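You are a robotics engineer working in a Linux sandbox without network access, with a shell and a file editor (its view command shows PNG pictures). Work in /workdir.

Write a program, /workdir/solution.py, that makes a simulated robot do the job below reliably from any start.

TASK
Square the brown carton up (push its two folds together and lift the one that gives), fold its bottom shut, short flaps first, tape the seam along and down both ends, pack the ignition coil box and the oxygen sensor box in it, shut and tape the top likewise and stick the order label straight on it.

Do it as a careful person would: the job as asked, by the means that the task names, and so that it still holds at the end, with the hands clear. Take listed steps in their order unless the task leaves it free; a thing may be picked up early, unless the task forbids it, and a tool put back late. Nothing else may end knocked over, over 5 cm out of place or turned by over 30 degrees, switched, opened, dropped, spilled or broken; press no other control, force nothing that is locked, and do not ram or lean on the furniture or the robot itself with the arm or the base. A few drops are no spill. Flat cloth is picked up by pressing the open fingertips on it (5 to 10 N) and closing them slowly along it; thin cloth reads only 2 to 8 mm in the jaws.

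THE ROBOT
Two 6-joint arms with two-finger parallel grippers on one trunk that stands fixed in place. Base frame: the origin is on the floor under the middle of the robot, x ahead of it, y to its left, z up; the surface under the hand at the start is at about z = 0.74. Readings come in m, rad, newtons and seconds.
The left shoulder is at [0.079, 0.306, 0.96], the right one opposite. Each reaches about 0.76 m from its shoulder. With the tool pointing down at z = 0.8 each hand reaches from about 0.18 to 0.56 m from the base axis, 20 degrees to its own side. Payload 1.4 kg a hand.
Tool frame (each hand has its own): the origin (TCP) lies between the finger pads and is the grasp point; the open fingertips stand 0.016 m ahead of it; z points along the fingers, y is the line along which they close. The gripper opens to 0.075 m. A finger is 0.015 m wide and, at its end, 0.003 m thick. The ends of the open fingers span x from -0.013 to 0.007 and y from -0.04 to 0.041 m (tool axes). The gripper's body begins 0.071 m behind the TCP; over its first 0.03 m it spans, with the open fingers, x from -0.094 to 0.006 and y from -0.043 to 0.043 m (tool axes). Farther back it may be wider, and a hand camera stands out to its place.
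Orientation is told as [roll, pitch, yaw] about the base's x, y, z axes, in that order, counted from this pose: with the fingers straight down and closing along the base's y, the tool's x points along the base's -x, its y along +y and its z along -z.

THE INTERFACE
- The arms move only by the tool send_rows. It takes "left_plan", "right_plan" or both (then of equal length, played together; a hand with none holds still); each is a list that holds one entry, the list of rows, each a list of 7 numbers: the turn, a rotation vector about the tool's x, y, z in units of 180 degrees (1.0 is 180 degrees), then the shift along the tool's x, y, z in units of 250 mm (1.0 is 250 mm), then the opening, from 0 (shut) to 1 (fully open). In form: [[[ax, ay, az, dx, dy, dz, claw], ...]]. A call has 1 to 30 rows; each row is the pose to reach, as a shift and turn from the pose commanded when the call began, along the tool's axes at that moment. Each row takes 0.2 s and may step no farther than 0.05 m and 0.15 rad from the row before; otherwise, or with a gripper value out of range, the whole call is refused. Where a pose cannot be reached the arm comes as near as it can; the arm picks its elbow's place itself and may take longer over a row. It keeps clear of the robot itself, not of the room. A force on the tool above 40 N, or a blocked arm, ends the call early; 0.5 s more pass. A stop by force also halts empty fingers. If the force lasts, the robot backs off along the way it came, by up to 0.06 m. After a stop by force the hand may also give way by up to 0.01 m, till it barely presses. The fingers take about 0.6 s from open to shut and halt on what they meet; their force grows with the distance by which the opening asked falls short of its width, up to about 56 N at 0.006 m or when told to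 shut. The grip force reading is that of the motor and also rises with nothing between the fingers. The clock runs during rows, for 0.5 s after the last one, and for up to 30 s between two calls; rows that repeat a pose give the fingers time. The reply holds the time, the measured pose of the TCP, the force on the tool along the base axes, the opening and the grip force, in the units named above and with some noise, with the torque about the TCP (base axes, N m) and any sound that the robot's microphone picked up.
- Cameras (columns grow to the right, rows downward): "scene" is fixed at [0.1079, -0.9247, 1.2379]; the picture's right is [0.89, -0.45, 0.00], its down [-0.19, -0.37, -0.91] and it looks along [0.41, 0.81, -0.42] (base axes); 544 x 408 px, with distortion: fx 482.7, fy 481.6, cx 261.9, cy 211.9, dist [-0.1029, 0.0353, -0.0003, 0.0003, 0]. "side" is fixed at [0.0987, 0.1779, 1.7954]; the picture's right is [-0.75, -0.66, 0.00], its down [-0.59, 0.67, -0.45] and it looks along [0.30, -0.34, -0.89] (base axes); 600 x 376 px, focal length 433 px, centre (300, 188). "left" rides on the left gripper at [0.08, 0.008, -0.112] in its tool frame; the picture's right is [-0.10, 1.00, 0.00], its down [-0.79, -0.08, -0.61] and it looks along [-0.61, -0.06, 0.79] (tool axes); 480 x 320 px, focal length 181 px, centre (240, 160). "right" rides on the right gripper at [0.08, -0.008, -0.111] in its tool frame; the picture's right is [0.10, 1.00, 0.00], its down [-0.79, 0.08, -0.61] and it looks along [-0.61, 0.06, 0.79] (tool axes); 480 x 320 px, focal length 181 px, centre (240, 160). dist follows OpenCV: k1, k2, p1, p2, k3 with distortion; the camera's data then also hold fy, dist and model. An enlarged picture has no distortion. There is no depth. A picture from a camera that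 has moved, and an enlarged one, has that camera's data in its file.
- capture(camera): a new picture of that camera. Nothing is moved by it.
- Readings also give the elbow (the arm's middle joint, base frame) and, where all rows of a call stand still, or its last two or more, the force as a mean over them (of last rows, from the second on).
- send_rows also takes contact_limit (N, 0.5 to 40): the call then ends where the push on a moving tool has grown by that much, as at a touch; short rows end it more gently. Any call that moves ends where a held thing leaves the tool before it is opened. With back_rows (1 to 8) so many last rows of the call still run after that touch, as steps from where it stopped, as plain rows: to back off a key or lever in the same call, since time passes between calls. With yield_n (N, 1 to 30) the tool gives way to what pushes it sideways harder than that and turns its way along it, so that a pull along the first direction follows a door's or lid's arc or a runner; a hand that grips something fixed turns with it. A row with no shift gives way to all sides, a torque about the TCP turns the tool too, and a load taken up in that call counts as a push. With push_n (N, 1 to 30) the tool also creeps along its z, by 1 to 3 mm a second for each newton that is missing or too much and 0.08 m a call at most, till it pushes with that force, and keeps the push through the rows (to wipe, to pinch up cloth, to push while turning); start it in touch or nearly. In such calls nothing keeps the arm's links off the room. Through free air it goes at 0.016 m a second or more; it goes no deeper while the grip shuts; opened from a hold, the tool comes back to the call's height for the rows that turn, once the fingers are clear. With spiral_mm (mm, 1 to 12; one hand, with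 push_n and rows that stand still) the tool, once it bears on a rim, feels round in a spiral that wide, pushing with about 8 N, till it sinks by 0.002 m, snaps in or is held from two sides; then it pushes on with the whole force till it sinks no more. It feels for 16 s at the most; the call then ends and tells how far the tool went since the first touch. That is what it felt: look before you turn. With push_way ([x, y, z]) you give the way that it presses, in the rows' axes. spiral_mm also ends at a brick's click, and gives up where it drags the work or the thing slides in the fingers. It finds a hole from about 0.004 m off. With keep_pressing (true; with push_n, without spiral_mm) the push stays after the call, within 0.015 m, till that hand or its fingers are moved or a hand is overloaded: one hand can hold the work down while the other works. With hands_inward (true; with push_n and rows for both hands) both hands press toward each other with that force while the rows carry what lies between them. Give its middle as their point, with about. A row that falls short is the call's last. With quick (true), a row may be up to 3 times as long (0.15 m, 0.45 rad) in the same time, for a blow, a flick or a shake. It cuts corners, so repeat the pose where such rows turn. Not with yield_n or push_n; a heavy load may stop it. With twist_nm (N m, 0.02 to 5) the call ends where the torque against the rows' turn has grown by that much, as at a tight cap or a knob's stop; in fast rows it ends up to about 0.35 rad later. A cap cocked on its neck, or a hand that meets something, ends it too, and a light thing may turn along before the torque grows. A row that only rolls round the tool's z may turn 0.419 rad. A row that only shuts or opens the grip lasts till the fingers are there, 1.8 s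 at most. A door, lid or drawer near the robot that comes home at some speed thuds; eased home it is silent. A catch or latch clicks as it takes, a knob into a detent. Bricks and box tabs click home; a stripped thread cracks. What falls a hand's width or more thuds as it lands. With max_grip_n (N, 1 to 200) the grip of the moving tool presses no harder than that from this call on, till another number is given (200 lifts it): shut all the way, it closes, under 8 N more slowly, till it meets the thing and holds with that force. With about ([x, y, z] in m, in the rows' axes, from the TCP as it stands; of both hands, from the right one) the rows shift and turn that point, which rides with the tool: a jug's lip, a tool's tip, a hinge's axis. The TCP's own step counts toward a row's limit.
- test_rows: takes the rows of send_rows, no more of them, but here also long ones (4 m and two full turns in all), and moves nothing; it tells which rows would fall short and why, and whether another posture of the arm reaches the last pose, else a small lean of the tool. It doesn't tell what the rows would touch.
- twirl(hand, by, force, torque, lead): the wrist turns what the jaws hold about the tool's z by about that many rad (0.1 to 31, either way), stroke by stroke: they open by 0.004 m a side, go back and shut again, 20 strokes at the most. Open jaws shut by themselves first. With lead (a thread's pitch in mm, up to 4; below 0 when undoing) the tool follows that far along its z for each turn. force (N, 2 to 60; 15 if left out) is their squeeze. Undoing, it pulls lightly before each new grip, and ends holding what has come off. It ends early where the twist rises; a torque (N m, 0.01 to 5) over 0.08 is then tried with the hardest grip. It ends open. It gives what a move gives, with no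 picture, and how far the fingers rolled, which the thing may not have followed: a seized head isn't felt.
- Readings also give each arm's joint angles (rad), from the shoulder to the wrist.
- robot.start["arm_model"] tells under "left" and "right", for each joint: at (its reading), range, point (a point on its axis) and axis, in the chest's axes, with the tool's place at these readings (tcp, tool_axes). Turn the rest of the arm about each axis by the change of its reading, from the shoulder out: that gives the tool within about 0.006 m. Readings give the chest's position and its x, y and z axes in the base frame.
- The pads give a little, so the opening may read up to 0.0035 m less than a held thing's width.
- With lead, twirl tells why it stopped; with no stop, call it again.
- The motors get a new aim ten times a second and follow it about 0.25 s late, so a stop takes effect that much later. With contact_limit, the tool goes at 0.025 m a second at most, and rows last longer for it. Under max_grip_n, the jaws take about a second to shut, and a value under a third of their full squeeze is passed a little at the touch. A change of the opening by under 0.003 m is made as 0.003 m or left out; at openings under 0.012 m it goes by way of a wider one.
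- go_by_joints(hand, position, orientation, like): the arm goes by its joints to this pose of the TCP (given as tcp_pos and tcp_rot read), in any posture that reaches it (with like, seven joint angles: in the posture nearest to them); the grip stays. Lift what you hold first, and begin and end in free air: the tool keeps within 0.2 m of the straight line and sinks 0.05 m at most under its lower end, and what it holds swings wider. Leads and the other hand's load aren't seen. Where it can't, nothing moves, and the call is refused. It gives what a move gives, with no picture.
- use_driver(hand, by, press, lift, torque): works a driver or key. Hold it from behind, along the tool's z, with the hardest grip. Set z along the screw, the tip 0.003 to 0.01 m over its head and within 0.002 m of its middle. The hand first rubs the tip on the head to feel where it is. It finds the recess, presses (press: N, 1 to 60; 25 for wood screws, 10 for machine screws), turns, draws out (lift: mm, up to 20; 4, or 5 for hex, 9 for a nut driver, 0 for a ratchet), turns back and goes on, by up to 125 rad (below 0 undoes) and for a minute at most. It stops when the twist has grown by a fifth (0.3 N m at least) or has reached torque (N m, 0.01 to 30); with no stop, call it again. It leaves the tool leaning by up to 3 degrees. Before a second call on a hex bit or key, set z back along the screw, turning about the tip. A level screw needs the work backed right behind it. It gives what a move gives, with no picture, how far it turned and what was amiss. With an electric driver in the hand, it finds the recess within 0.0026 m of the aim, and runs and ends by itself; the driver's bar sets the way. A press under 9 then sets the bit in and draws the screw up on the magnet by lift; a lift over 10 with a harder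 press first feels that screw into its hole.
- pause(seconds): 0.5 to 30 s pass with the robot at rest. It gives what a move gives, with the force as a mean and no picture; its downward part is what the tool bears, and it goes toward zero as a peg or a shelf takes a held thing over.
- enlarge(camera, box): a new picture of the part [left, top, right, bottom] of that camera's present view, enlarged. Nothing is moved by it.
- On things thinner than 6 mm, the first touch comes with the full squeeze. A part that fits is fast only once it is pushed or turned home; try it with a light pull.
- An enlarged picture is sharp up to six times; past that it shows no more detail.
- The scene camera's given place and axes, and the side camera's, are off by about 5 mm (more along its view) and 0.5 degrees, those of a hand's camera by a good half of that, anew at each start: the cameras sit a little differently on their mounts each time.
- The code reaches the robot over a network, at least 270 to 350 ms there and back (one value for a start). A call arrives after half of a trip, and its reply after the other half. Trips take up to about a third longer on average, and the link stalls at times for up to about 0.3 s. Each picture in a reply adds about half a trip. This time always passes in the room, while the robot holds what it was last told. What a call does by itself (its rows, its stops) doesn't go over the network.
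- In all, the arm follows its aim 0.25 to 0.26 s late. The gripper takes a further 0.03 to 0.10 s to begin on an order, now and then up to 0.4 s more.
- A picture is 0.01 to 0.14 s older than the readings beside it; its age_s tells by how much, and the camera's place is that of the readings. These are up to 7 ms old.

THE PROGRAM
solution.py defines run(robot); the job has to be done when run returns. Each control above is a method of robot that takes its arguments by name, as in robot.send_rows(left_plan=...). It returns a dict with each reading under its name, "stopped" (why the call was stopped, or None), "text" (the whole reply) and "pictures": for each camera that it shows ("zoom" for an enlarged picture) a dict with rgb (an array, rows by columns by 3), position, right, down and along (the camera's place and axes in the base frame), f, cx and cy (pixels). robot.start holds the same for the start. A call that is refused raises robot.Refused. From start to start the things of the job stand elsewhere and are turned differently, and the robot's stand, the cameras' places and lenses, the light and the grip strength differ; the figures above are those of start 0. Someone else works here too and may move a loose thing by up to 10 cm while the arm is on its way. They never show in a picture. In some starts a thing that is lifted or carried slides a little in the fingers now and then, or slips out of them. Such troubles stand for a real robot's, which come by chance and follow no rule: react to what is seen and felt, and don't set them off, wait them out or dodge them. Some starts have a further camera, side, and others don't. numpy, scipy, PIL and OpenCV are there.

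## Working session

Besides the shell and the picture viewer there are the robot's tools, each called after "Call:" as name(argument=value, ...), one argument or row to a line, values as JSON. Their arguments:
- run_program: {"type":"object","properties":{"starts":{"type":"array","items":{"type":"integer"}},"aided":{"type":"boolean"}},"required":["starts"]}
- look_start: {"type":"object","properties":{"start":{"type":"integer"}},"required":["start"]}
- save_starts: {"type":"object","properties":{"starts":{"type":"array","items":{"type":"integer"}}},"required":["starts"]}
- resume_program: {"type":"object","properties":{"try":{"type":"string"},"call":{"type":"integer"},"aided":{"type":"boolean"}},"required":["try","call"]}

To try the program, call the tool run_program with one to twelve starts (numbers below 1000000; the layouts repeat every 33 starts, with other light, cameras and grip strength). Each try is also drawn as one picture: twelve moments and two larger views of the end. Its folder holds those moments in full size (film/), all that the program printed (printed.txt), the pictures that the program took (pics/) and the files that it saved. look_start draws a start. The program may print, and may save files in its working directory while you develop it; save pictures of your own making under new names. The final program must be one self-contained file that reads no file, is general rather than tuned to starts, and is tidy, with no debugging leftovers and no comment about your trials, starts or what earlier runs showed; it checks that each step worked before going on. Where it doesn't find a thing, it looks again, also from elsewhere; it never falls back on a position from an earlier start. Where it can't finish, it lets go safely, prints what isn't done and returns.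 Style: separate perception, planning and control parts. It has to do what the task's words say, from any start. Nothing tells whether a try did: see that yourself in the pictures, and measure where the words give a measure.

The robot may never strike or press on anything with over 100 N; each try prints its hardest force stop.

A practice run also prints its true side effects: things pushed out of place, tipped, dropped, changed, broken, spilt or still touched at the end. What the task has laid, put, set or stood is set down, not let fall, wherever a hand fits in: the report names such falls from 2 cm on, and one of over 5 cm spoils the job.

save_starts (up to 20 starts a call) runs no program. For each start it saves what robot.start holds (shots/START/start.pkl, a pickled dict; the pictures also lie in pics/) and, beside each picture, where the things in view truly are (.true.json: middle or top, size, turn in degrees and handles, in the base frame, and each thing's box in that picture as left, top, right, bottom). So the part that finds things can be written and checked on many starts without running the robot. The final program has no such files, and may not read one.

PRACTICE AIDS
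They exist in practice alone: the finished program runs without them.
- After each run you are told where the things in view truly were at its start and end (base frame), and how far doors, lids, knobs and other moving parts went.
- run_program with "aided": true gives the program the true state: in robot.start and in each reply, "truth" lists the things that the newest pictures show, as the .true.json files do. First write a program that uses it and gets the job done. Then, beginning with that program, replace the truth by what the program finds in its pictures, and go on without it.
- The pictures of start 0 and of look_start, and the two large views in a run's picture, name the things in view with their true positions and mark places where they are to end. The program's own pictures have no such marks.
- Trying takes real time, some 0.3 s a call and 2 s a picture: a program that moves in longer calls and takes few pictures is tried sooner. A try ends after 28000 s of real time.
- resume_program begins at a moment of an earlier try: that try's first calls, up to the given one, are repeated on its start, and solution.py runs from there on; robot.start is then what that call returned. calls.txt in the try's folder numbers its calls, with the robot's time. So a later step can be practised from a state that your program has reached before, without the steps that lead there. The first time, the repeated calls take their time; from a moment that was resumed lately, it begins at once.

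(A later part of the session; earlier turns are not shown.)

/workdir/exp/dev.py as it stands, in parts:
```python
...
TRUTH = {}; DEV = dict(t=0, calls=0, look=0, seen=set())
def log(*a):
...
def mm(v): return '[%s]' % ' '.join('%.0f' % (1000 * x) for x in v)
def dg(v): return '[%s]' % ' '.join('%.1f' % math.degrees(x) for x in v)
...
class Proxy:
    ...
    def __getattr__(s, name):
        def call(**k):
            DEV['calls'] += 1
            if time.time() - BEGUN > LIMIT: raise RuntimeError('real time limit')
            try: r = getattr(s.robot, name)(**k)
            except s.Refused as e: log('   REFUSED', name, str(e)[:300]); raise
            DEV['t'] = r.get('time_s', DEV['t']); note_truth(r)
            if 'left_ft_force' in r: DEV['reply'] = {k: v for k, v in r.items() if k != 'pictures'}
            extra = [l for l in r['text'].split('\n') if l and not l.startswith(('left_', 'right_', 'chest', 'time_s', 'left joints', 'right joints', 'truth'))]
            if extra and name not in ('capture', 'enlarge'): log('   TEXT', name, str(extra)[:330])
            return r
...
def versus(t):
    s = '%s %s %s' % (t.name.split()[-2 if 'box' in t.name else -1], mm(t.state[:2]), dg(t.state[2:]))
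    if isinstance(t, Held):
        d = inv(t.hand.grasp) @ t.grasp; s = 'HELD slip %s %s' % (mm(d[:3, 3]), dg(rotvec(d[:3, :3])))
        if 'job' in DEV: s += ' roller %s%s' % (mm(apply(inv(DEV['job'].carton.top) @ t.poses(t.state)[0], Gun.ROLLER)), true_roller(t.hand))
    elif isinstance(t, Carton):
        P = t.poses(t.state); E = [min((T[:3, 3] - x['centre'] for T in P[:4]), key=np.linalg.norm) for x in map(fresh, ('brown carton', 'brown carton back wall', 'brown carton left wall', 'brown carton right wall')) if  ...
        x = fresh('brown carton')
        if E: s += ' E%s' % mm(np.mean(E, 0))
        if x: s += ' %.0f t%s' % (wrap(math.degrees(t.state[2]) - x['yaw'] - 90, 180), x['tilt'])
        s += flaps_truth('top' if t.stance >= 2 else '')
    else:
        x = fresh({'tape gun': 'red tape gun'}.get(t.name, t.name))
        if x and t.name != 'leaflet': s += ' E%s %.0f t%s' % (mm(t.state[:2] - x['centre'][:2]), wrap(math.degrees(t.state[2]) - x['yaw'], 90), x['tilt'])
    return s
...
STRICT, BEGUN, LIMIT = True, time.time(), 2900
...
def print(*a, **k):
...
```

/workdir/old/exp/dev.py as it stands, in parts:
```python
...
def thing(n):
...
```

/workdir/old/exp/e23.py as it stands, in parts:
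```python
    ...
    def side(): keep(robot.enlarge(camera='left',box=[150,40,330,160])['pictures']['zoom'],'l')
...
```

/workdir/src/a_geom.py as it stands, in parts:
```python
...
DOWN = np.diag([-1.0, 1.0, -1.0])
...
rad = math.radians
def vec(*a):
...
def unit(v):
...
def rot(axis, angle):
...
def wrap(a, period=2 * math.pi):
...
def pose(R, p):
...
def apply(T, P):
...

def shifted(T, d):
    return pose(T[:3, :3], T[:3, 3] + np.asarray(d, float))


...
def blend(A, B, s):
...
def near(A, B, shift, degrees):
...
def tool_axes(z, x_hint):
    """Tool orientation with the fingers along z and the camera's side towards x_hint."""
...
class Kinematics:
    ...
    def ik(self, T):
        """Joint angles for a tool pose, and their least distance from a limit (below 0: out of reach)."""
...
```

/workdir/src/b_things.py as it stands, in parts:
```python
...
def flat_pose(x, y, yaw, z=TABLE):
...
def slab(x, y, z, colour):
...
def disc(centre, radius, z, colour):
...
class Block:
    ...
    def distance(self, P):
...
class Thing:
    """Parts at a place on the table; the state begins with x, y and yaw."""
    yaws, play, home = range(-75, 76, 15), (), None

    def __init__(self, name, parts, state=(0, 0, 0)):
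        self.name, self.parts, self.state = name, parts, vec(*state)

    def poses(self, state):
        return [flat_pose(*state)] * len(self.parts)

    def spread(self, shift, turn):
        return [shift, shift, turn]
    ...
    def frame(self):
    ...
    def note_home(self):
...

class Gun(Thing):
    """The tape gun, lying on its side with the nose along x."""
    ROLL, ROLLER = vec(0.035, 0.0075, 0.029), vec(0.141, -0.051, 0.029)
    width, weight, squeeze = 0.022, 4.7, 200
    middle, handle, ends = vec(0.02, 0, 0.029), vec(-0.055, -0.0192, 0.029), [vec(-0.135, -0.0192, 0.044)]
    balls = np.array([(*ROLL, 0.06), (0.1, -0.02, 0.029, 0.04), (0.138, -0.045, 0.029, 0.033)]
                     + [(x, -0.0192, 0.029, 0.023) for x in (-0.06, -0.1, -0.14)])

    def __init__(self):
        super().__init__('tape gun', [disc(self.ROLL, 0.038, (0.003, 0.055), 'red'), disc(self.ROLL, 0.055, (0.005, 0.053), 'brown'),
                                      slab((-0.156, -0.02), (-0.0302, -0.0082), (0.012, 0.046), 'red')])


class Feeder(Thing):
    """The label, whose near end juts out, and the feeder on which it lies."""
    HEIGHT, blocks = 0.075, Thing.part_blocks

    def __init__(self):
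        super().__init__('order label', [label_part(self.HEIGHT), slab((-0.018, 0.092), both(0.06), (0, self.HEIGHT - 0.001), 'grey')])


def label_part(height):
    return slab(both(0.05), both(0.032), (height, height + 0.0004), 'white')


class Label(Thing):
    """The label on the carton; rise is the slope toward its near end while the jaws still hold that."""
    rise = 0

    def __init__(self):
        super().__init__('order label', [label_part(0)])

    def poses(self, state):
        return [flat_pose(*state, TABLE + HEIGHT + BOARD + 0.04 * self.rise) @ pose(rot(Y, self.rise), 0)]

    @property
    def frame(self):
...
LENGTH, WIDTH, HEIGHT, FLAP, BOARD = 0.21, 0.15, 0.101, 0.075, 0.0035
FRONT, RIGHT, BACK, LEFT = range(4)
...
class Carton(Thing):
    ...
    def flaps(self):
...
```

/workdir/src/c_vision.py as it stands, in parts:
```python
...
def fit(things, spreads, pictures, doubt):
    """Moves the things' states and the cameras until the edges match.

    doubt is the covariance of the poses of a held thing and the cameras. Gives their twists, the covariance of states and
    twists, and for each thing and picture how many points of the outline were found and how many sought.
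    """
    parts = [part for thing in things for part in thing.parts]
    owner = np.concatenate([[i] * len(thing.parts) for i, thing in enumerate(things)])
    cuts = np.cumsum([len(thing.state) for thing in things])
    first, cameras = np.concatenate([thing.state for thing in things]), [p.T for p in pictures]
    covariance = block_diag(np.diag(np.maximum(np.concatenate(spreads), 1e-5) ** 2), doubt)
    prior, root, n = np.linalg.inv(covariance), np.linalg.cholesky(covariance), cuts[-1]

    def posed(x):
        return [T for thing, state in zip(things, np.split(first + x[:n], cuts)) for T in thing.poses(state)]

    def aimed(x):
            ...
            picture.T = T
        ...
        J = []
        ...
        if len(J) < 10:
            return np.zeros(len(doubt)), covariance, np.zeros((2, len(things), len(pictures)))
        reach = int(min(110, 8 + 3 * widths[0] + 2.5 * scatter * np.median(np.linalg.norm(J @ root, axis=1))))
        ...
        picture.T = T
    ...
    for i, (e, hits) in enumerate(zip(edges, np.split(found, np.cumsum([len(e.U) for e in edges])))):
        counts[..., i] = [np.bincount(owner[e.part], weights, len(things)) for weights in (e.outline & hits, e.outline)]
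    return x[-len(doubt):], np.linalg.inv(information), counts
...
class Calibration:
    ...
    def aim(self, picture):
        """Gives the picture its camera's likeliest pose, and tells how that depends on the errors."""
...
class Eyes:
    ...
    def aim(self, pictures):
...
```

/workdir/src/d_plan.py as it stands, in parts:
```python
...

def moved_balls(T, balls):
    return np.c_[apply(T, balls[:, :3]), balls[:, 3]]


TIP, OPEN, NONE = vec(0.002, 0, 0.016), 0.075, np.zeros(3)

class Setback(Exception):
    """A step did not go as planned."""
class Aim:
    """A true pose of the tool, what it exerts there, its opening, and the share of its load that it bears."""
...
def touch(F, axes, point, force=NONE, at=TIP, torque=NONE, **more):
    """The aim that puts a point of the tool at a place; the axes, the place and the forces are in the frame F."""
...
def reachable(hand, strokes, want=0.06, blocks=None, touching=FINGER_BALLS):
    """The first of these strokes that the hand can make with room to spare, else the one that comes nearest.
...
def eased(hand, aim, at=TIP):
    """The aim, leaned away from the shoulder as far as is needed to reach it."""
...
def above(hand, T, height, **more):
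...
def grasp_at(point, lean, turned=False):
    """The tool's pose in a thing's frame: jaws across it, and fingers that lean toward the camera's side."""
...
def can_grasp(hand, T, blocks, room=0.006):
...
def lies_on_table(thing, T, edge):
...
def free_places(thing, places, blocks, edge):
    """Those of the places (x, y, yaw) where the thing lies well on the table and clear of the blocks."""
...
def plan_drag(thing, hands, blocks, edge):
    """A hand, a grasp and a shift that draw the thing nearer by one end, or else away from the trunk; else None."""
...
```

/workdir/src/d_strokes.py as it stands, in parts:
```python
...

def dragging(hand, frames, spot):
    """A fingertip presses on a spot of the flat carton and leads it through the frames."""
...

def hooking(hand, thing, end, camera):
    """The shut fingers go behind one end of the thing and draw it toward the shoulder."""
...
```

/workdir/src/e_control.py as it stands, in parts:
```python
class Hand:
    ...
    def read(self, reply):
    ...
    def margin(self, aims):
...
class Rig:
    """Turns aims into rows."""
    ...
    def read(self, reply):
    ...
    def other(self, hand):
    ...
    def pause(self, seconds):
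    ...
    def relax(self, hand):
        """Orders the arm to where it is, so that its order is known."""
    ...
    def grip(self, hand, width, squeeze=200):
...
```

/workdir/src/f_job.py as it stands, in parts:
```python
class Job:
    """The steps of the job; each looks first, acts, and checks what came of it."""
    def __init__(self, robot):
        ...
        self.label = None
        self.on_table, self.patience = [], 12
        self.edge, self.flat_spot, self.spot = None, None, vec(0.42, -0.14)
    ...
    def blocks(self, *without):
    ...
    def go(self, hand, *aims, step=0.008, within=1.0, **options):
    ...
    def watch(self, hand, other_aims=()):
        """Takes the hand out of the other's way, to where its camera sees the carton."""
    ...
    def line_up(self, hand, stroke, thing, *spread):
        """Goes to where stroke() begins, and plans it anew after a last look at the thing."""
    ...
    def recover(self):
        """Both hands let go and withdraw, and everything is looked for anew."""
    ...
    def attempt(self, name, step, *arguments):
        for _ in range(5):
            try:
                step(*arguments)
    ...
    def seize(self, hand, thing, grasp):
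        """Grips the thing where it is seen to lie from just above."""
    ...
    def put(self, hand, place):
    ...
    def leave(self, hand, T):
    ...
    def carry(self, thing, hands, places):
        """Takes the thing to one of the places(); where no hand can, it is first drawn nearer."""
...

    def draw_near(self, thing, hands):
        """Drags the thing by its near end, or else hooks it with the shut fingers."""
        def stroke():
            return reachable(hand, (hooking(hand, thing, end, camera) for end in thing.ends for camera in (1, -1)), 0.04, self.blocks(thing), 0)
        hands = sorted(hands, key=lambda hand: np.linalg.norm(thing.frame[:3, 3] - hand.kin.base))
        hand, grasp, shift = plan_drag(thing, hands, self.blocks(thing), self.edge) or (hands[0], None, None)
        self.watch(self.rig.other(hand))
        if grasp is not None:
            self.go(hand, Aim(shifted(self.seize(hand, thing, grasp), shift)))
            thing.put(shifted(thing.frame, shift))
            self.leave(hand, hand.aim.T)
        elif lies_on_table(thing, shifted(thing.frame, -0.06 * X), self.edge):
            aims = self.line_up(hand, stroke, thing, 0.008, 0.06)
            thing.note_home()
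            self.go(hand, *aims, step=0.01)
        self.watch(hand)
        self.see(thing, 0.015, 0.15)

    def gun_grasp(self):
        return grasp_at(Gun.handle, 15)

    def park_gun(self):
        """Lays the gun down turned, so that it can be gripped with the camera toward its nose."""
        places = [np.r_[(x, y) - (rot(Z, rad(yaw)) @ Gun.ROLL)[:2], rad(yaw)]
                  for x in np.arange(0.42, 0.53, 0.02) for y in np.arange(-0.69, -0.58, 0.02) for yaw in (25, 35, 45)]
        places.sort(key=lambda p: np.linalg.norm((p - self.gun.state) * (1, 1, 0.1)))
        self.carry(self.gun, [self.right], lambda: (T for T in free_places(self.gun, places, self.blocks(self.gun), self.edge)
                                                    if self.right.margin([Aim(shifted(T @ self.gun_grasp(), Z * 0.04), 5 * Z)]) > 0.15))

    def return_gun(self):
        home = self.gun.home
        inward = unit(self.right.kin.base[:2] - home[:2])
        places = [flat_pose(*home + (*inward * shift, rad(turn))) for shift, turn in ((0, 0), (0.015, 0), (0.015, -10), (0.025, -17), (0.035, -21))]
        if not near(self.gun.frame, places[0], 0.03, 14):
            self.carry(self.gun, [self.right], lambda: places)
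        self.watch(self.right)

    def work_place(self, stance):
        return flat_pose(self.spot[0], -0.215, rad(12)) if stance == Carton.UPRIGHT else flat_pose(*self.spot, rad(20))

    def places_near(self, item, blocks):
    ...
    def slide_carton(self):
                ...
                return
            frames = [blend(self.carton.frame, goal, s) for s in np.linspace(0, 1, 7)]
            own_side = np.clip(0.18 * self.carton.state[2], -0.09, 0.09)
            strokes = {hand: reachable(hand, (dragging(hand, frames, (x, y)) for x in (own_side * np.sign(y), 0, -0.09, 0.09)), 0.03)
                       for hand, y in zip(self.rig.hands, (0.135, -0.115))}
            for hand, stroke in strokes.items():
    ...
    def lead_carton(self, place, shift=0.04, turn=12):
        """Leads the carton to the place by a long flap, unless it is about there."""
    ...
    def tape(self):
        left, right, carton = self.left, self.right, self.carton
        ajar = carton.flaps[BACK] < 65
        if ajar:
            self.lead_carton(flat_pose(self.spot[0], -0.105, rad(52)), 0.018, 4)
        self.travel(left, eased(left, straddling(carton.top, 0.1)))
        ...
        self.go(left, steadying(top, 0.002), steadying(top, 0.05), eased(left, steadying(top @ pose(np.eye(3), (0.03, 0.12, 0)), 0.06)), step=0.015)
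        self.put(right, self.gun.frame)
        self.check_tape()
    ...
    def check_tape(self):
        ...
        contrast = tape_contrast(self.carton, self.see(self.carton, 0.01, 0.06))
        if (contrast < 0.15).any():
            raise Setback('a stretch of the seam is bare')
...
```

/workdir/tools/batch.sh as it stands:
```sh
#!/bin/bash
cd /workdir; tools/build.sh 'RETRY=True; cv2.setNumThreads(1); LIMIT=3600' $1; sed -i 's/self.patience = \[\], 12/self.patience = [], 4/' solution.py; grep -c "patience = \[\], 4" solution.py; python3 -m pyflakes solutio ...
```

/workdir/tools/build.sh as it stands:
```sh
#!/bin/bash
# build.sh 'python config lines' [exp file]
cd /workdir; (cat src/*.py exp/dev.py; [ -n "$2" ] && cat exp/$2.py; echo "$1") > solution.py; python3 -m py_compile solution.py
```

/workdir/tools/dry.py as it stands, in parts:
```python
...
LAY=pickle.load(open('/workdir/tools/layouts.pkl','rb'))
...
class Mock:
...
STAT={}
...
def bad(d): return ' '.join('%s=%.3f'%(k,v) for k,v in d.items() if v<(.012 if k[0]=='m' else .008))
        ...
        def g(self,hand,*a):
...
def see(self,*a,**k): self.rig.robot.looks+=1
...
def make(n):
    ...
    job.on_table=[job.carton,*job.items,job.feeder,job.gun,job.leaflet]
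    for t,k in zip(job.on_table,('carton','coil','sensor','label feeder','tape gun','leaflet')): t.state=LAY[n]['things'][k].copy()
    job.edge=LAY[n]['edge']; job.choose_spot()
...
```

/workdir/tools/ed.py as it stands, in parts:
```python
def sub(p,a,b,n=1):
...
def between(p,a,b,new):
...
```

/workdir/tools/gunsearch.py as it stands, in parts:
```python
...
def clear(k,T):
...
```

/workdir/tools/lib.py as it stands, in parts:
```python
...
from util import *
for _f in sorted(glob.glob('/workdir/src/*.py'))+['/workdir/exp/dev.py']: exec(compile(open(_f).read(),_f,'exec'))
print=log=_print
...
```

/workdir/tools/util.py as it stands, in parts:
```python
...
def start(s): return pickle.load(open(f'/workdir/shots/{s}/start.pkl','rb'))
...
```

```bash
cd /workdir && cp -r src old/src_067 && cat tools/ed.py && cat > /tmp/e1.py <<'EOF'
exec(open('/workdir/tools/ed.py').read())
sub(T,'''    """Parts at a place on the table; the state begins with x, y and yaw."""
    yaws, play, home = range(-75, 76, 15), (), None
''','''    """Parts at a place on the table; the state begins with x, y and yaw. A telltale part has to be seen in its own right."""
    yaws, play, home, telltale = range(-75, 76, 15), (), None, None
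''')
between(T,'class Gun(Thing):','class Feeder','''class Gun(Thing):
    """The tape gun, lying on its side with the nose along x; the state ends with its roll about the handle, 0 or pi."""
    ROLL, ROLLER, TAIL = vec(0.035, 0.0075, 0.029), vec(0.141, -0.051, 0.029), vec(-0.13, -0.0192, 0.029)
    BALLS = np.array([(*ROLL, 0.06), (0.1, -0.02, 0.029, 0.04), (0.138, -0.045, 0.029, 0.033)]
                     + [(x, -0.0192, 0.029, 0.023) for x in (-0.06, -0.1, -0.14)])
    yaws, width, weight, squeeze = range(-180, 180, 15), 0.022, 4.7, 200
    middle, handle, ends = vec(0.02, 0, 0.029), vec(-0.055, -0.0192, 0.029), [TAIL]

    def __init__(self):
        self.telltale = slab((-0.156, -0.02), (-0.0302, -0.0082), (0.012, 0.046), 'red')
        core, roll = disc(self.ROLL, 0.038, (0.003, 0.055), 'red'), disc(self.ROLL, 0.055, (0.005, 0.053), 'brown')
        super().__init__('tape gun', [core, roll, self.telltale], [0] * 4)

    def rolled(self, state):
        R = rot(X, state[3])
        return pose(R, self.handle - R @ self.handle)

    def poses(self, state):
        return [flat_pose(*state[:3]) @ self.rolled(state)] * len(self.parts)

    def spread(self, shift, turn):
        return [shift, shift, turn, 0]

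    def shapes(self):
        return [self.state, np.r_[self.state[:3], math.pi - self.state[3]]]

    @property
    def wrong_side_up(self):
        return self.state[3] > math.pi / 2

    @property
    def balls(self):
        return moved_balls(self.rolled(self.state), self.BALLS)


''')
sub(P,'''def moved_balls(T, balls):
    return np.c_[apply(T, balls[:, :3]), balls[:, 3]]


''','')
sub(G,'''def shifted(T, d):''','''def moved_balls(T, balls):
    return np.c_[apply(T, balls[:, :3]), balls[:, 3]]


def shifted(T, d):''')
sub(V,'''    owner = np.concatenate([[i] * len(thing.parts) for i, thing in enumerate(things)])
''','''    owners, owner = np.unique([2 * i + (part is thing.telltale) for i, thing in enumerate(things) for part in thing.parts], return_inverse=True)
''')
sub(V,'np.zeros((2, len(things), len(pictures)))','np.zeros((2, len(owners), len(pictures)))',0)
sub(V,'weights, len(things))','weights, len(owners))')
sub(V,'for each thing and picture how many','for each thing or telltale part and each picture how many')
between(S,'def dragging(','def hooking','''def dragging(hand, start, goal, spot, press=7, pull=3):
    """A fingertip presses on a spot of a thing and leads it from the start to the goal."""
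    def at(F, height, force=NONE):
        point = apply(F, spot) + Z * height
        out = unit((point - hand.kin.base) * (1, 1, 0))
        return eased(hand, touch(np.eye(4), tool_axes(out * 0.15 - Z, -out), point, force, width=0))
    frames = [blend(start, goal, s) for s in np.linspace(0, 1, 7)]
    ways = [unit(apply(B, spot) - apply(A, spot) + 0.002 * Z) * (1, 1, 0) for A, B in zip(frames, frames[1:])]
    return ([at(start, 0.04), at(start, 0.004), at(start, 0, -press * Z)]
            + [at(F, 0, pull * way - press * Z) for F, way in zip(frames[1:], ways)] + [at(goal, 0), at(goal, 0.05)])


def turning_over(hand, T):
    """The gun is lifted by its tail till it hangs, set on its nose, and lowered onto its other side."""
    def at(out, height, lift, axes=DOWN):
        return eased(hand, touch(F, axes, vec(out, 0, height), Z * lift, NONE), NONE)
    F, length = flat_pose(*hand.kin.base[:2], rad(-29)), 0.285
    taken = rot(Z, -hand.kin.ik(T)[0][0] * hand.kin.mirror) @ T[:3, :3]
    hanging = [at(0.36, 0.33, Gun.weight, taken), at(0.36, 0.33, Gun.weight), at(0.53, 0.33, Gun.weight)]
    return [above(hand, T, 0.1), *hanging, *[at(0.58 - length * math.sin(a), Gun.TAIL[2] * math.sin(a) + length * math.cos(a), 2)
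                                             for a in np.radians((10, 25, 45, 65, 90))]]


''')
sub(J,'''            frames = [blend(self.carton.frame, goal, s) for s in np.linspace(0, 1, 7)]
''','')
sub(J,'''            strokes = {hand: reachable(hand, (dragging(hand, frames, (x, y)) for x in (own_side * np.sign(y), 0, -0.09, 0.09)), 0.03)
''','''            strokes = {hand: reachable(hand, (dragging(hand, self.carton.frame, goal, (x, y, 2 * BOARD))
                                              for x in (own_side * np.sign(y), 0, -0.09, 0.09)), 0.03)
''')
between(J,'    def draw_near(','    def return_gun','''    def draw_near(self, thing, hands):
        """Drags the thing by its near end; else a box is hooked with the shut fingers, and the gun is led by a fingertip on its roll."""
        def stroke():
            if thing is self.gun:
                roll = thing.balls[0, :3] + 0.027 * Z
                return dragging(hand, thing.frame, shifted(thing.frame, ((0.44, -0.53, 0) - apply(thing.frame, roll)) * (1, 1, 0)), roll, 9, 5)
            return reachable(hand, (hooking(hand, thing, end, camera) for end in thing.ends for camera in (1, -1)), 0.04, self.blocks(thing), 0)
        hands = sorted(hands, key=lambda hand: np.linalg.norm(thing.frame[:3, 3] - hand.kin.base))
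        hand, grasp, shift = plan_drag(thing, hands, self.blocks(thing), self.edge) or (hands[0], None, None)
        self.watch(self.rig.other(hand))
        if grasp is not None:
            self.go(hand, Aim(shifted(self.seize(hand, thing, grasp), shift)))
            thing.put(shifted(thing.frame, shift))
            self.leave(hand, hand.aim.T)
        elif thing is self.gun or lies_on_table(thing, shifted(thing.frame, -0.06 * X), self.edge):
            aims = self.line_up(hand, stroke, thing, 0.008, 0.06)
            thing.note_home()
            self.go(hand, *aims, step=0.01)
        self.watch(hand)
        self.see(thing, 0.015, 0.15)

    def gun_grasp(self):
        return grasp_at(Gun.handle, 15)

    def gun_ready(self, place, room):
        T = place @ self.gun_grasp()
        return self.right.margin([Aim(shifted(T, Z * 0.04), 5 * Z)]) > room and can_grasp(self.right, T, self.blocks(self.gun))

    def gun_places(self):
        """Places out of the carton's way, where the gun can be gripped with the camera toward its nose."""
        places = [np.r_[(x, y) - (rot(Z, rad(yaw)) @ Gun.ROLL)[:2], rad(yaw)]
                  for x in np.arange(0.42, 0.53, 0.02) for y in np.arange(-0.69, -0.58, 0.02) for yaw in (25, 35, 45)]
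        places.sort(key=lambda p: np.linalg.norm((p - self.gun.state[:3]) * (1, 1, 0.1)))
        return (T for T in free_places(self.gun, places, self.blocks(self.gun), self.edge) if self.gun_ready(T, 0.15))

    def park_gun(self):
        self.carry(self.gun, [self.right], self.gun_places)

    def make_gun_ready(self):
        """Sees to a gun that has been moved or has fallen."""
        right, gun = self.right, self.gun
        if gun.wrong_side_up:
            self.park_gun()
            T = self.seize(right, gun, grasp_at(Gun.TAIL, 5))
            self.rig.grip(right, 0, 14)
            self.go(right, *turning_over(right, T), step=0.015)
            self.leave(right, right.aim.T)
            self.watch(right)
            self.see(gun, 0.015, 0.15)
            if gun.wrong_side_up:
                raise Setback('the tape gun lies on its wrong side')
        if not self.gun_ready(gun.frame, 0.03):
            self.park_gun()

''')
sub(J,'home = self.gun.home\n','home = self.gun.home[:3]\n')
sub(J,'''        ajar = carton.flaps[BACK] < 65
''','''        ajar = carton.flaps[BACK] < 65
        self.make_gun_ready()
''')
sub(J,'self.put(right, self.gun.frame)','self.put(right, next(self.gun_places(), self.gun.frame))')
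sub(J,'contrast < 0.15','contrast < 0.12')
sub(J,'''        for _ in range(5):
            try:''','''        for _ in range(7):
            try:''')
sub(J,'self.patience = [], 12','self.patience = [], 24')
sub('/workdir/tools/batch.sh','\\[\\], 12/self.patience = [], 4/','\\[\\], 24/self.patience = [], 7/')
sub('/workdir/tools/batch.sh','\\[\\], 4"','\\[\\], 7"')
sub('/workdir/tools/dry.py',"t.state=LAY[n]['things'][k].copy()","t.state=np.r_[LAY[n]['things'][k],t.state[len(LAY[n]['things'][k]):]]")
EOF
python3 /tmp/e1.py; tail -15 tools/dry.py; cat tools/dry_extra.py; python3 tools/dry.py -v 20 0
```

```text
def sub(p,a,b,n=1):
    p='/workdir/'+p; s=open(p).read(); assert s.count(a)>=1,(p,a); open(p,'w').write(s.replace(a,b) if n==0 else s.replace(a,b,n))
def between(p,a,b,new):
    p='/workdir/'+p; s=open(p).read(); i=s.index(a); j=s.index(b,i) if b else len(s); open(p,'w').write(s[:i]+new+s[j:])
G,T,V,P,S,C,J=['src/%s.py'%n for n in 'a_geom b_things c_vision d_plan d_strokes e_control f_job'.split()]
    t0=time.time(); m,job=make(n); out=[]
    for i,(name,f,*a) in list(enumerate(job.steps()))[1:upto+1]:
        STAT.clear(); t1=time.time()
        try:
            for k in range(3):
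                try: f(*a); break
                except Setback as e:
                    if 'lay where' not in str(e) or k==2: raise
                    out.append('HOOK '+str(e)[4:12])
        except Setback as e:
            x=[x for x in traceback.extract_tb(e.__traceback__) if 'f_job' in x.filename and x.name not in('go','travel')][-1]
            out.append('%d %s FAIL %s line %d'%(i,f.__name__,e,x.lineno)); break
        if f.__name__=='lay_label' and STAT['obstl']>-.002: del STAT['obstl']
        if bad(STAT) or time.time()-t1>8: out.append('%d %s %s (%.0fs)'%(i,f.__name__,bad(STAT),time.time()-t1))
    print(n,round(job.spot[0],3),getattr(m,'hops',''),'%d calls %d looks %.0f s cpu %.0f |'%(m.calls,m.looks,m.t,time.time()-t0),' | '.join(out),flush=True)
Job.see=lambda self,*a,**k:(see(self),[])[1]
tape_contrast=lambda *a:np.ones(3)
area_inside=lambda *a:1
Taping.feel=_feel
_dn=Job.draw_near
def dn(self,thing,hands):
    global TAKING; TAKING=thing; before=thing.state.copy(); last=[]; w=self.watch
    self.watch=lambda h,*a:(last.append((h,h.aim.T)),w(h,*a)); _dn(self,thing,hands); del self.watch; TAKING=None
    hook=np.allclose(before,thing.state); m=self.rig.robot; m.hops=getattr(m,'hops','')+(' HOOK-' if hook else ' DRAG-')+thing.name[:4]
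    if hook:
        hand,T=last[-1]; p=apply(inv(thing.frame),T[:3,3]); far=-np.sign(apply(inv(thing.frame), hand.kin.base)[1]); piv=-p[0]*.45
        thing.put(thing.frame@pose(rot(Z,math.atan(-far*.062/(p[0]-piv))),X*piv)@pose(np.eye(3),-X*piv))
Job.draw_near=dn
Job.check_grasp=lambda *a:NoneTraceback (most recent call last):
  File "/tmp/e1.py", line 155, in <module>
    sub('/workdir/tools/batch.sh','\\[\\], 12/self.patience = [], 4/','\\[\\], 24/self.patience = [], 7/')
    ~~~^^^^^^^^^^^^^^^^^^^^^^^^^^^^^^^^^^^^^^^^^^^^^^^^^^^^^^^^^^^^^^^^^^^^^^^^^^^^^^^^^^^^^^^^^^^^^^^^^^^
  File "<string>", line 2, in sub
FileNotFoundError: [Errno 2] No such file or directory: '/workdir//workdir/tools/batch.sh'
Traceback (most recent call last):
  File "/workdir/tools/dry.py", line 70, in <module>
    t0=time.time(); m,job=make(n); out=[]
                          ~~~~^^^
  File "/workdir/tools/dry.py", line 64, in make
    for h in job.rig.hands: job.watch(h)
                            ~~~~~~~~~^^^
  File "/workdir/src/f_job.py", line 55, in watch
    self.rig.travel(hand, aim, self.blocks())
                               ~~~~~~~~~~~^^
  File "/workdir/src/f_job.py", line 31, in blocks
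    return [block for thing in self.on_table if thing not in (*without, self.left.load, self.right.load) for block in thing.blocks()]
                                                                                                                      ~~~~~~~~~~~~^^
  File "/workdir/src/b_things.py", line 101, in blocks
    P = apply(inv(self.frame), np.vstack(self.corners()))
                                         ~~~~~~~~~~~~^^
  File "/workdir/src/b_things.py", line 95, in corners
    return [apply(T, part.corners) for T, part in zip(self.poses(self.state), self.parts)]
                                                      ~~~~~~~~~~^^^^^^^^^^^^
  File "/workdir/src/b_things.py", line 135, in poses
    return [flat_pose(*state[:3]) @ self.rolled(state)] * len(self.parts)
                                    ~~~~~~~~~~~^^^^^^^
  File "/workdir/src/b_things.py", line 131, in rolled
    R = rot(X, state[3])
               ~~~~~^^^
IndexError: index 3 is out of bounds for axis 0 with size 3
```

```bash
cd /workdir && cat > /tmp/e2.py <<'EOF'
exec(open('/workdir/tools/ed.py').read())
sub('tools/batch.sh','\\[\\], 12/self.patience = [], 4/','\\[\\], 24/self.patience = [], 7/')
sub('tools/batch.sh','\\[\\], 4"','\\[\\], 7"')
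sub('tools/dry.py',"t.state=LAY[n]['things'][k].copy()","t.state=np.r_[LAY[n]['things'][k],t.state[len(LAY[n]['things'][k]):]]")
sub('tools/dry_extra.py',"    if hook:\n","    if hook and thing is self.gun: thing.put(shifted(thing.frame,(apply(last[-1][1],TIP)-apply(thing.frame,thing.balls[0,:3]))*(1,1,0)))\n    elif hook:\n")
EOF
python3 /tmp/e2.py; cat > tools/drygun.py <<'EOF'
import sys; seeds=sys.argv[1:]; sys.argv=sys.argv[:1]; __name__='x'
exec(open('/workdir/tools/dry.py').read())
for seed in range(int(seeds[0]),int(seeds[1])):
    rng=np.random.default_rng(seed); n=seed%33; m,job=make(n); g=job.gun
    job.on_table=[t for t in job.on_table if t not in job.items]
    job.carton.stance=1; job.carton.state=vec(job.spot[0],-.105,rad(52),1.57,.8,1.57,.8,1.57)
    while True:
        g.state=vec(rng.uniform(.38,.7),rng.uniform(-.72,-.15),rng.uniform(-3.14,3.14),math.pi*(seed%4==0))
        if all((b.distance(apply(g.frame,g.balls[:,:3]))-g.balls[:,3]).min()>0 for b in job.blocks(g)): break
    s='%d %s %s '%(seed,mm(g.state[:2]),dg(g.state[2:])); STAT.clear(); t0=time.time()
    try: job.make_gun_ready()
    except Setback as e: s+='FAIL %s %s'%(e,[(x.name,x.lineno) for x in traceback.extract_tb(e.__traceback__)][1:4])
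    print(s,getattr(m,'hops',''),m.calls,bad(STAT),'%.0fs'%(time.time()-t0),flush=True)
EOF
(python3 tools/drygun.py 0 24 > /tmp/g1.txt 2>&1 &  python3 tools/drygun.py 24 48 > /tmp/g2.txt 2>&1; wait); cat /tmp/g1.txt /tmp/g2.txt | cut -c1-200
```

```text
0 [654 -701] [82.6 180.0] FAIL the tape gun lies on its wrong side [('make_gun_ready', 256)]  HOOK-tape 25 obstr=-0.031 2s
1 [684 -542] [-27.6 0.0]   10  1s
2 [464 -550] [113.1 0.0]   10  1s
3 [407 -585] [108.4 0.0]   11  1s
4 [682 -429] [171.4 180.0] FAIL the tape gun lies on its wrong side [('make_gun_ready', 256)]  21 obstr=-0.031 2s
5 [471 -689] [-42.0 0.0]   10  1s
6 [552 -524] [-47.1 0.0]   11  1s
7 [452 -549] [134.4 0.0]   10  1s
8 [520 -508] [-141.4 180.0] FAIL the tape gun lies on its wrong side [('make_gun_ready', 256)]  21 mr=-0.011 obstr=-0.031 1s
9 [658 -557] [37.1 0.0]   HOOK-tape 14  1s
10 [428 -428] [-131.0 0.0]   2  0s
11 [421 -435] [36.5 0.0]   2  0s
12 [437 -521] [-97.0 180.0] FAIL the tape gun lies on its wrong side [('make_gun_ready', 256)]  20 obstr=-0.031 1s
13 [464 -676] [160.6 0.0]   10  1s
14 [646 -514] [72.9 0.0]   HOOK-tape 15  1s
15 [394 -394] [-127.3 0.0]   11  1s
16 [561 -474] [-146.1 180.0] FAIL the tape gun lies on its wrong side [('make_gun_ready', 256)]  20 obstr=-0.031 1s
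17 [650 -628] [20.8 0.0]   HOOK-tape 14  1s
18 [586 -391] [-8.9 0.0]   10  1s
19 [399 -543] [78.5 0.0]   2  0s
20 [470 -457] [-136.1 180.0] FAIL the tape gun lies on its wrong side [('make_gun_ready', 256)]  22 obstr=-0.031 1s
21 [409 -360] [173.0 0.0]   10  1s
22 [497 -606] [-148.0 0.0]   12  1s
23 [602 -354] [-133.6 0.0]   11  1s
24 [486 -489] [26.9 180.0] FAIL the tape gun lies on its wrong side [('make_gun_ready', 256)]  20 obstr=-0.031 1s
25 [431 -720] [-102.0 0.0]   2  0s
26 [537 -586] [-155.6 0.0]   10  1s
27 [603 -541] [-136.3 0.0]   HOOK-tape 16  1s
28 [653 -216] [95.6 180.0] FAIL the tape gun lies on its wrong side [('make_gun_ready', 256)]  HOOK-tape 25 obstr=-0.031 2s
29 [396 -431] [6.9 0.0]   10  1s
30 [455 -475] [-146.7 0.0]   10  1s
31 [669 -681] [62.2 0.0]   HOOK-tape 14  1s
32 [431 -394] [-44.2 180.0] FAIL the tape gun lies on its wrong side [('make_gun_ready', 256)]  20 obstr=-0.031 1s
33 [522 -396] [146.8 0.0]   10  1s
34 [588 -444] [103.8 0.0]   10  1s
35 [488 -459] [156.5 0.0]   10  1s
36 [438 -493] [141.7 180.0] FAIL the tape gun lies on its wrong side [('make_gun_ready', 256)]  21 obstr=-0.031 1s
37 [605 -343] [-155.1 0.0]   11  1s
38 [535 -578] [79.3 0.0]   HOOK-tape 14  1s
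39 [541 -413] [-131.0 0.0]   12 mr=-0.008 1s
40 [399 -326] [152.0 180.0] FAIL the tape gun lies on its wrong side [('make_gun_ready', 256)]  20 obstr=-0.031 1s
41 [544 -377] [-58.0 0.0]   10  1s
42 [628 -470] [129.0 0.0]   10  1s
43 [589 -695] [-172.7 0.0]   HOOK-tape 14  1s
44 [419 -573] [-33.9 180.0] FAIL the tape gun lies on its wrong side [('make_gun_ready', 256)]  20 obstr=-0.031 1s
45 [563 -419] [94.9 0.0]   10  1s
46 [670 -676] [-81.8 0.0]   HOOK-tape 15  1s
47 [617 -290] [-12.5 0.0]   11  1s
```

```bash
cd /workdir && cat > /tmp/e3.py <<'EOF'
exec(open('/workdir/tools/ed.py').read())
between(J,'    def make_gun_ready(','    def return_gun','''    def turn_gun_over(self):
        """Sees to a gun that has fallen on its wrong side; it swings in a light grip."""
        right, gun = self.right, self.gun
        if not gun.wrong_side_up:
            return
        self.park_gun()
        T = self.seize(right, gun, grasp_at(Gun.TAIL, 5))
        self.rig.grip(right, 0, 14)
        self.go(right, *turning_over(right, T), step=0.015)
        self.leave(right, right.aim.T)
        self.watch(right)
        self.see(gun, 0.015, 0.15)
        if gun.wrong_side_up:
            raise Setback('the tape gun lies on its wrong side')

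''')
sub(J,'''        self.make_gun_ready()
''','''        self.turn_gun_over()
        if not self.gun_ready(self.gun.frame, 0.03):
            self.park_gun()
''')
sub(J,'''        if not near(self.gun.frame, places[0], 0.03, 14):''','''        self.turn_gun_over()
        if not near(self.gun.frame, places[0], 0.03, 14):''')
sub('tools/drygun.py','try: job.make_gun_ready()','try: job.turn_gun_over(); job.gun_ready(g.frame,.03) or job.park_gun()')
sub('exp/dev.py',"wrap(math.degrees(t.state[2]) - x['yaw'], 90), x['tilt'])","wrap(math.degrees(t.state[2]) - x['yaw'], 360 if isinstance(t, Gun) else 90), x['tilt'])")
sub('exp/dev.py',"'right joints', 'truth')","'right joints', 'truth', 'stops so far')")
EOF
python3 /tmp/e3.py; cat > exp/drop.py <<'EOF'
STOP = 10
def extra(job):
    k = int(job.rig.robot.start['left_tcp_pos'][0] * 1e4); rng = np.random.default_rng(k); job.patience = 99
    right, gun = job.right, job.gun
    job.lead_carton(flat_pose(job.spot[0], -0.105, rad(52)), 0.018, 4)
    job.watch(job.left)
    try:
        if k % 2 == 0:
            log('TEST FLIP')
            T = job.seize(right, gun, grasp_at(Gun.TAIL, 5)); job.rig.grip(right, 0, 14)
            for i, aim in enumerate(turning_over(right, T)):
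                job.go(right, aim, step=0.015); g = TRUTH['red tape gun']; log('   GUN', mm(g['centre']), g['yaw'], g['tilt'], mm(g['handles'][0]))
            job.leave(right, right.aim.T); job.watch(right); job.see(gun, 0.015, 0.15)
        else:
            log('TEST DRAG')
            job.carry(gun, [right], lambda: [flat_pose(0.6, -0.55, rad(-20)), flat_pose(0.55, -0.58, rad(-20))])
            global plan_drag
            keep, plan_drag = plan_drag, lambda *a: None
            job.draw_near(gun, [right]); plan_drag = keep
    except Setback as e:
        log('PRINT test', e); job.recover()
    _take, _send = Job.take, Rig.send
    left = [7]
    def take(self, hand, thing, grasp):
        _take(self, hand, thing, grasp)
        if sys._getframe(1).f_code.co_name == 'tape' and left[0] and time.time() - BEGUN < 2700: left[0] -= 1; Rig.send = send
    def send(self, orders, **o):
        if right not in orders: return _send(self, orders, **o)
        Rig.send = _send; rows = orders[right]; i = int(rng.integers(5, len(rows))); rows = rows[:i + 2].copy(); rows[i:, 6] = 0.05
        log('DROP at row', i, 'of', len(orders[right]))
        try: _send(self, {right: rows}, **o)
        finally:
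            self.relax(right); right.load = None; self.pause(0.5); self.robot.capture(camera='scene')
            g = TRUTH['red tape gun']; log('   DROPPED GUN', mm(g['centre']), g['yaw'], g['tilt'], mm(g['handles'][0]), DEV['t'] - g['when'])
        raise Setback('test drop')
    Job.take = take
    for _ in range(2):
        if job.attempt('tape', job.tape): log('STEP 11 TAPED'); break
EOF
tools/batch.sh drop
```

```text
1
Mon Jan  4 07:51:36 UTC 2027
```

Call:
run_program(
  starts=[27,31,32,0,2,5,10,13,14,21,1,25],
  aided=true,
)

```text
start 27: the program ran to its end; ended at 1768 s after 698 calls; force stops 0; side effects: none; picture: runs/068_start27/film.png
truly, at the start (base frame, m): brown carton middle [0.401, -0.164, 0.742], turned -106.0 degrees; ignition coil box middle [0.32, 0.115, 0.762], turned -111.0 degrees; brown carton inside top [0.358, -0.152, 0.818], turned -106.0 degrees; oxygen sensor box middle [0.524, 0.067, 0.76], turned -163.0 degrees; order label middle [0.451, 0.217, 0.815], turned -96.0 degrees; label feeder middle [0.484, 0.214, 0.777], turned -96.0 degrees; brown carton left bottom flap middle [0.327, -0.112, 0.748], turned to 0.0 degrees (shut 90.0, open 0.0); brown carton front bottom flap middle [0.315, -0.14, 0.742], turned to 0.0 degrees (shut 90.0, open 0.0); brown carton left wall middle [0.409, -0.135, 0.748], turned to 2.0 degrees (shut 90.0, open 0.0); brown carton back bottom flap middle [0.275, -0.284, 0.751], turned to 0.0 degrees (shut 90.0, open 0.0); brown carton right bottom flap middle [0.271, -0.314, 0.744], turned to -0.0 degrees (shut 90.0, open 0.0); brown carton back wall middle [0.361, -0.308, 0.751], turned to 178.0 degrees (shut 90.0, open 0.0); brown carton left top flap middle [0.491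, -0.157, 0.748], turned to 0.0 degrees (shut 90.0, open 0.0); brown carton front top flap middle [0.487, -0.187, 0.742], turned to 0.0 degrees (shut 90.0, open 0.0); brown carton back top flap middle [0.446, -0.332, 0.751], turned to 0.0 degrees (shut 90.0, open 0.0)
truly, at the end (base frame, m): brown carton middle [0.369, -0.165, 0.866], turned -38.0 degrees; ignition coil box middle [0.324, 0.276, 0.762], turned -90.0 degrees; brown carton inside top [0.417, -0.105, 0.911], turned -38.0 degrees; oxygen sensor box middle [0.344, 0.118, 0.76], turned -180.0 degrees; order label middle [0.451, 0.217, 0.815], turned -96.0 degrees; label feeder middle [0.484, 0.214, 0.777], turned -96.0 degrees; brown carton back bottom flap middle [0.45, -0.068, 0.944], turned to 45.3 degrees (shut 90.0, open 0.0); brown carton front bottom flap middle [0.385, -0.145, 0.946], turned to 41.7 degrees (shut 90.0, open 0.0); brown carton left bottom flap middle [0.363, -0.064, 0.915], turned to 87.2 degrees (shut 90.0, open 0.0); brown carton back wall middle [0.466, -0.046, 0.866], turned to 91.0 degrees (shut 90.0, open 0.0); red tape gun middle [0.433, -0.702, 0.784], turned 88.0 degrees; brown carton right bottom flap middle [0.472, -0.148, 0.915], turned to 87.4 degrees (shut 90.0, open 0.0); brown carton left wall middle [0.334, -0.04, 0.866], turned to 89.0 degrees (shut 90.0, open 0.0); brown carton right wall middle [0.502, -0.172, 0.866], turned to 89.0 degrees (shut 90.0, open 0.0); brown carton front top flap middle [0.369, -0.165, 0.778], turned to 0.1 degrees (shut 90.0, open 0.0); brown carton back top flap middle [0.466, -0.047, 0.778], turned to 1.1 degrees (shut 90.0, open 0.0)
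truly, parts that move: brown carton left bottom flap turns from 90 (shut) to 0 (open) degrees: 0 at the start, 0 to 135.2 on the way, 87.2 at the end; brown carton front bottom flap turns from 90 (shut) to 0 (open) degrees: 0 at the start, -0.5 to 78.6 on the way, 41.7 at the end; brown carton left wall turns from 90 (shut) to 0 (open) degrees: 2 at the start, 2 to 135 on the way, 89 at the end; brown carton back bottom flap turns from 90 (shut) to 0 (open) degrees: 0 at the start, -11.4 to 78.2 on the way, 45.3 at the end; brown carton right bottom flap turns from 90 (shut) to 0 (open) degrees: -0 at the start, -0 to 136.1 on the way, 87.4 at the end; brown carton back wall turns from 90 (shut) to 0 (open) degrees: 178 at the start, 45 to 178 on the way, 91 at the end; brown carton left top flap turns from 90 (shut) to 0 (open) degrees: 0 at the start, 0 to 4.4 on the way, 1.1 at the end; brown carton front top flap turns from 90 (shut) to 0 (open) degrees: 0 at the start, 0 to 1.6 on the way, 0.1 at the end

start 31: the program ran to its end; ended at 1712 s after 701 calls; force stops 0; side effects: none; picture: runs/068_start31/film.png
truly, at the start (base frame, m): brown carton middle [0.469, -0.257, 0.742], turned -105.0 degrees; ignition coil box middle [0.403, 0.085, 0.762], turned -75.0 degrees; brown carton inside top [0.426, -0.246, 0.818], turned -105.0 degrees; oxygen sensor box middle [0.387, -0.081, 0.76], turned -4.0 degrees; order label middle [0.524, 0.162, 0.815], turned -62.0 degrees; brown carton left bottom flap middle [0.395, -0.206, 0.748], turned to 0.0 degrees (shut 90.0, open 0.0); brown carton front bottom flap middle [0.384, -0.234, 0.742], turned to 0.0 degrees (shut 90.0, open 0.0); brown carton back bottom flap middle [0.345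, -0.379, 0.751], turned to 0.0 degrees (shut 90.0, open 0.0); brown carton left wall middle [0.477, -0.228, 0.748], turned to 2.0 degrees (shut 90.0, open 0.0); brown carton right bottom flap middle [0.341, -0.409, 0.744], turned to -0.0 degrees (shut 90.0, open 0.0); brown carton back wall middle [0.431, -0.402, 0.751], turned to 178.0 degrees (shut 90.0, open 0.0); brown carton right wall middle [0.424, -0.431, 0.744], turned to 2.0 degrees (shut 90.0, open 0.0); brown carton left top flap middle [0.559, -0.249, 0.748], turned to 0.0 degrees (shut 90.0, open 0.0); brown carton front top flap middle [0.555, -0.279, 0.742], turned to 0.0 degrees (shut 90.0, open 0.0); brown carton back top flap middle [0.517, -0.424, 0.751], turned to 0.0 degrees (shut 90.0, open 0.0); brown carton right top flap middle [0.506, -0.453, 0.744], turned to -0.0 degrees (shut 90.0, open 0.0)
truly, at the end (base frame, m): brown carton middle [0.369, -0.161, 0.866], turned -37.0 degrees; ignition coil box middle [0.391, 0.141, 0.762], turned 0.0 degrees; brown carton inside top [0.416, -0.1, 0.911], turned -37.0 degrees; oxygen sensor box middle [0.374, 0.24, 0.76], turned 15.0 degrees; order label middle [0.524, 0.162, 0.815], turned -62.0 degrees; brown carton front bottom flap middle [0.384, -0.141, 0.946], turned to 40.6 degrees (shut 90.0, open 0.0); brown carton right bottom flap middle [0.472, -0.142, 0.915], turned to 87.5 degrees (shut 90.0, open 0.0); brown carton back bottom flap middle [0.448, -0.062, 0.944], turned to 45.6 degrees (shut 90.0, open 0.0); brown carton left bottom flap middle [0.362, -0.059, 0.915], turned to 87.1 degrees (shut 90.0, open 0.0); brown carton left wall middle [0.332, -0.036, 0.866], turned to 88.9 degrees (shut 90.0, open 0.0); brown carton back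 wall middle [0.464, -0.04, 0.866], turned to 91.1 degrees (shut 90.0, open 0.0); brown carton front top flap middle [0.369, -0.161, 0.778], turned to 0.2 degrees (shut 90.0, open 0.0); label feeder middle [0.553, 0.177, 0.777], turned -62.0 degrees; brown carton right top flap middle [0.502, -0.165, 0.782], turned to -0.0 degrees (shut 90.0, open 0.0); brown carton left top flap middle [0.332, -0.036, 0.782], turned to 1.2 degrees (shut 90.0, open 0.0); brown carton back top flap middle [0.464, -0.041, 0.778], turned to 0.8 degrees (shut 90.0, open 0.0)
truly, parts that move: brown carton left bottom flap turns from 90 (shut) to 0 (open) degrees: 0 at the start, 0 to 133.2 on the way, 87.1 at the end; brown carton front bottom flap turns from 90 (shut) to 0 (open) degrees: 0 at the start, 0 to 78.6 on the way, 40.6 at the end; brown carton back bottom flap turns from 90 (shut) to 0 (open) degrees: 0 at the start, -11.8 to 78.7 on the way, 45.6 at the end; brown carton left wall turns from 90 (shut) to 0 (open) degrees: 2 at the start, 2 to 135 on the way, 88.9 at the end; brown carton right bottom flap turns from 90 (shut) to 0 (open) degrees: -0 at the start, -0 to 135.9 on the way, 87.5 at the end; brown carton back wall turns from 90 (shut) to 0 (open) degrees: 178 at the start, 45 to 178 on the way, 91.1 at the end; brown carton right wall turns from 90 (shut) to 0 (open) degrees: 2 at the start, 2 to 135 on the way, 88.9 at the end; brown carton left top flap turns from 90 (shut) to 0 (open) degrees: 0 at the start, 0 to 6 on the way, 1.2 at the end

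start 32: the program ran to its end; ended at 1765 s after 686 calls; force stops 1, the hardest at 46 N; side effects: none; picture: runs/068_start32/film.png
truly, at the start (base frame, m): brown carton middle [0.514, -0.093, 0.742], turned -114.0 degrees; ignition coil box middle [0.428, 0.263, 0.762], turned -26.0 degrees; brown carton inside top [0.473, -0.075, 0.818], turned -114.0 degrees; oxygen sensor box middle [0.444, 0.103, 0.76], turned 0.0 degrees; order label middle [0.592, 0.268, 0.815], turned -114.0 degrees; brown carton back bottom flap middle [0.372, -0.194, 0.751], turned to 0.0 degrees (shut 90.0, open 0.0); brown carton front bottom flap middle [0.432, -0.057, 0.742], turned to 0.0 degrees (shut 90.0, open 0.0); brown carton left bottom flap middle [0.448, -0.031, 0.748], turned to 0.0 degrees (shut 90.0, open 0.0); brown carton right bottom flap middle [0.364, -0.223, 0.744], turned to -0.0 degrees (shut 90.0, open 0.0); brown carton back wall middle [0.453, -0.23, 0.751], turned to 178.0 degrees (shut 90.0, open 0.0); brown carton left wall middle [0.526, -0.065, 0.748], turned to 2.0 degrees (shut 90.0, open 0.0); label feeder middle [0.622, 0.254, 0.777], turned -114.0 degrees; brown carton back top flap middle [0.535, -0.266, 0.751], turned to 0.0 degrees (shut 90.0, open 0.0); brown carton left top flap middle [0.604, -0.099, 0.748], turned to 0.0 degrees (shut 90.0, open 0.0); brown carton front top flap middle [0.595, -0.128, 0.742], turned to 0.0 degrees (shut 90.0, open 0.0)
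truly, at the end (base frame, m): brown carton middle [0.373, -0.165, 0.866], turned -38.0 degrees; ignition coil box middle [0.428, 0.263, 0.762], turned -26.0 degrees; brown carton inside top [0.421, -0.105, 0.911], turned -38.0 degrees; oxygen sensor box middle [0.444, 0.103, 0.76], turned 0.0 degrees; order label middle [0.592, 0.268, 0.815], turned -114.0 degrees; red tape gun middle [0.421, -0.385, 0.827], turned 61.0 degrees; brown carton left bottom flap middle [0.367, -0.063, 0.915], turned to 86.8 degrees (shut 90.0, open 0.0); brown carton back bottom flap middle [0.453, -0.067, 0.944], turned to 45.5 degrees (shut 90.0, open 0.0); brown carton left wall middle [0.338, -0.039, 0.866], turned to 89.1 degrees (shut 90.0, open 0.0); brown carton back wall middle [0.47, -0.046, 0.866], turned to 90.9 degrees (shut 90.0, open 0.0); brown carton left top flap middle [0.338, -0.039, 0.782], turned to 1.2 degrees (shut 90.0, open 0.0); brown carton front bottom flap middle [0.388, -0.146, 0.946], turned to 39.8 degrees (shut 90.0, open 0.0); brown carton back top flap middle [0.47, -0.046, 0.778], turned to 0.9 degrees (shut 90.0, open 0.0); label feeder middle [0.622, 0.254, 0.777], turned -114.0 degrees; brown carton right bottom flap middle [0.476, -0.148, 0.915], turned to 87.3 degrees (shut 90.0, open 0.0); brown carton right wall middle [0.505, -0.172, 0.866], turned to 89.1 degrees (shut 90.0, open 0.0)
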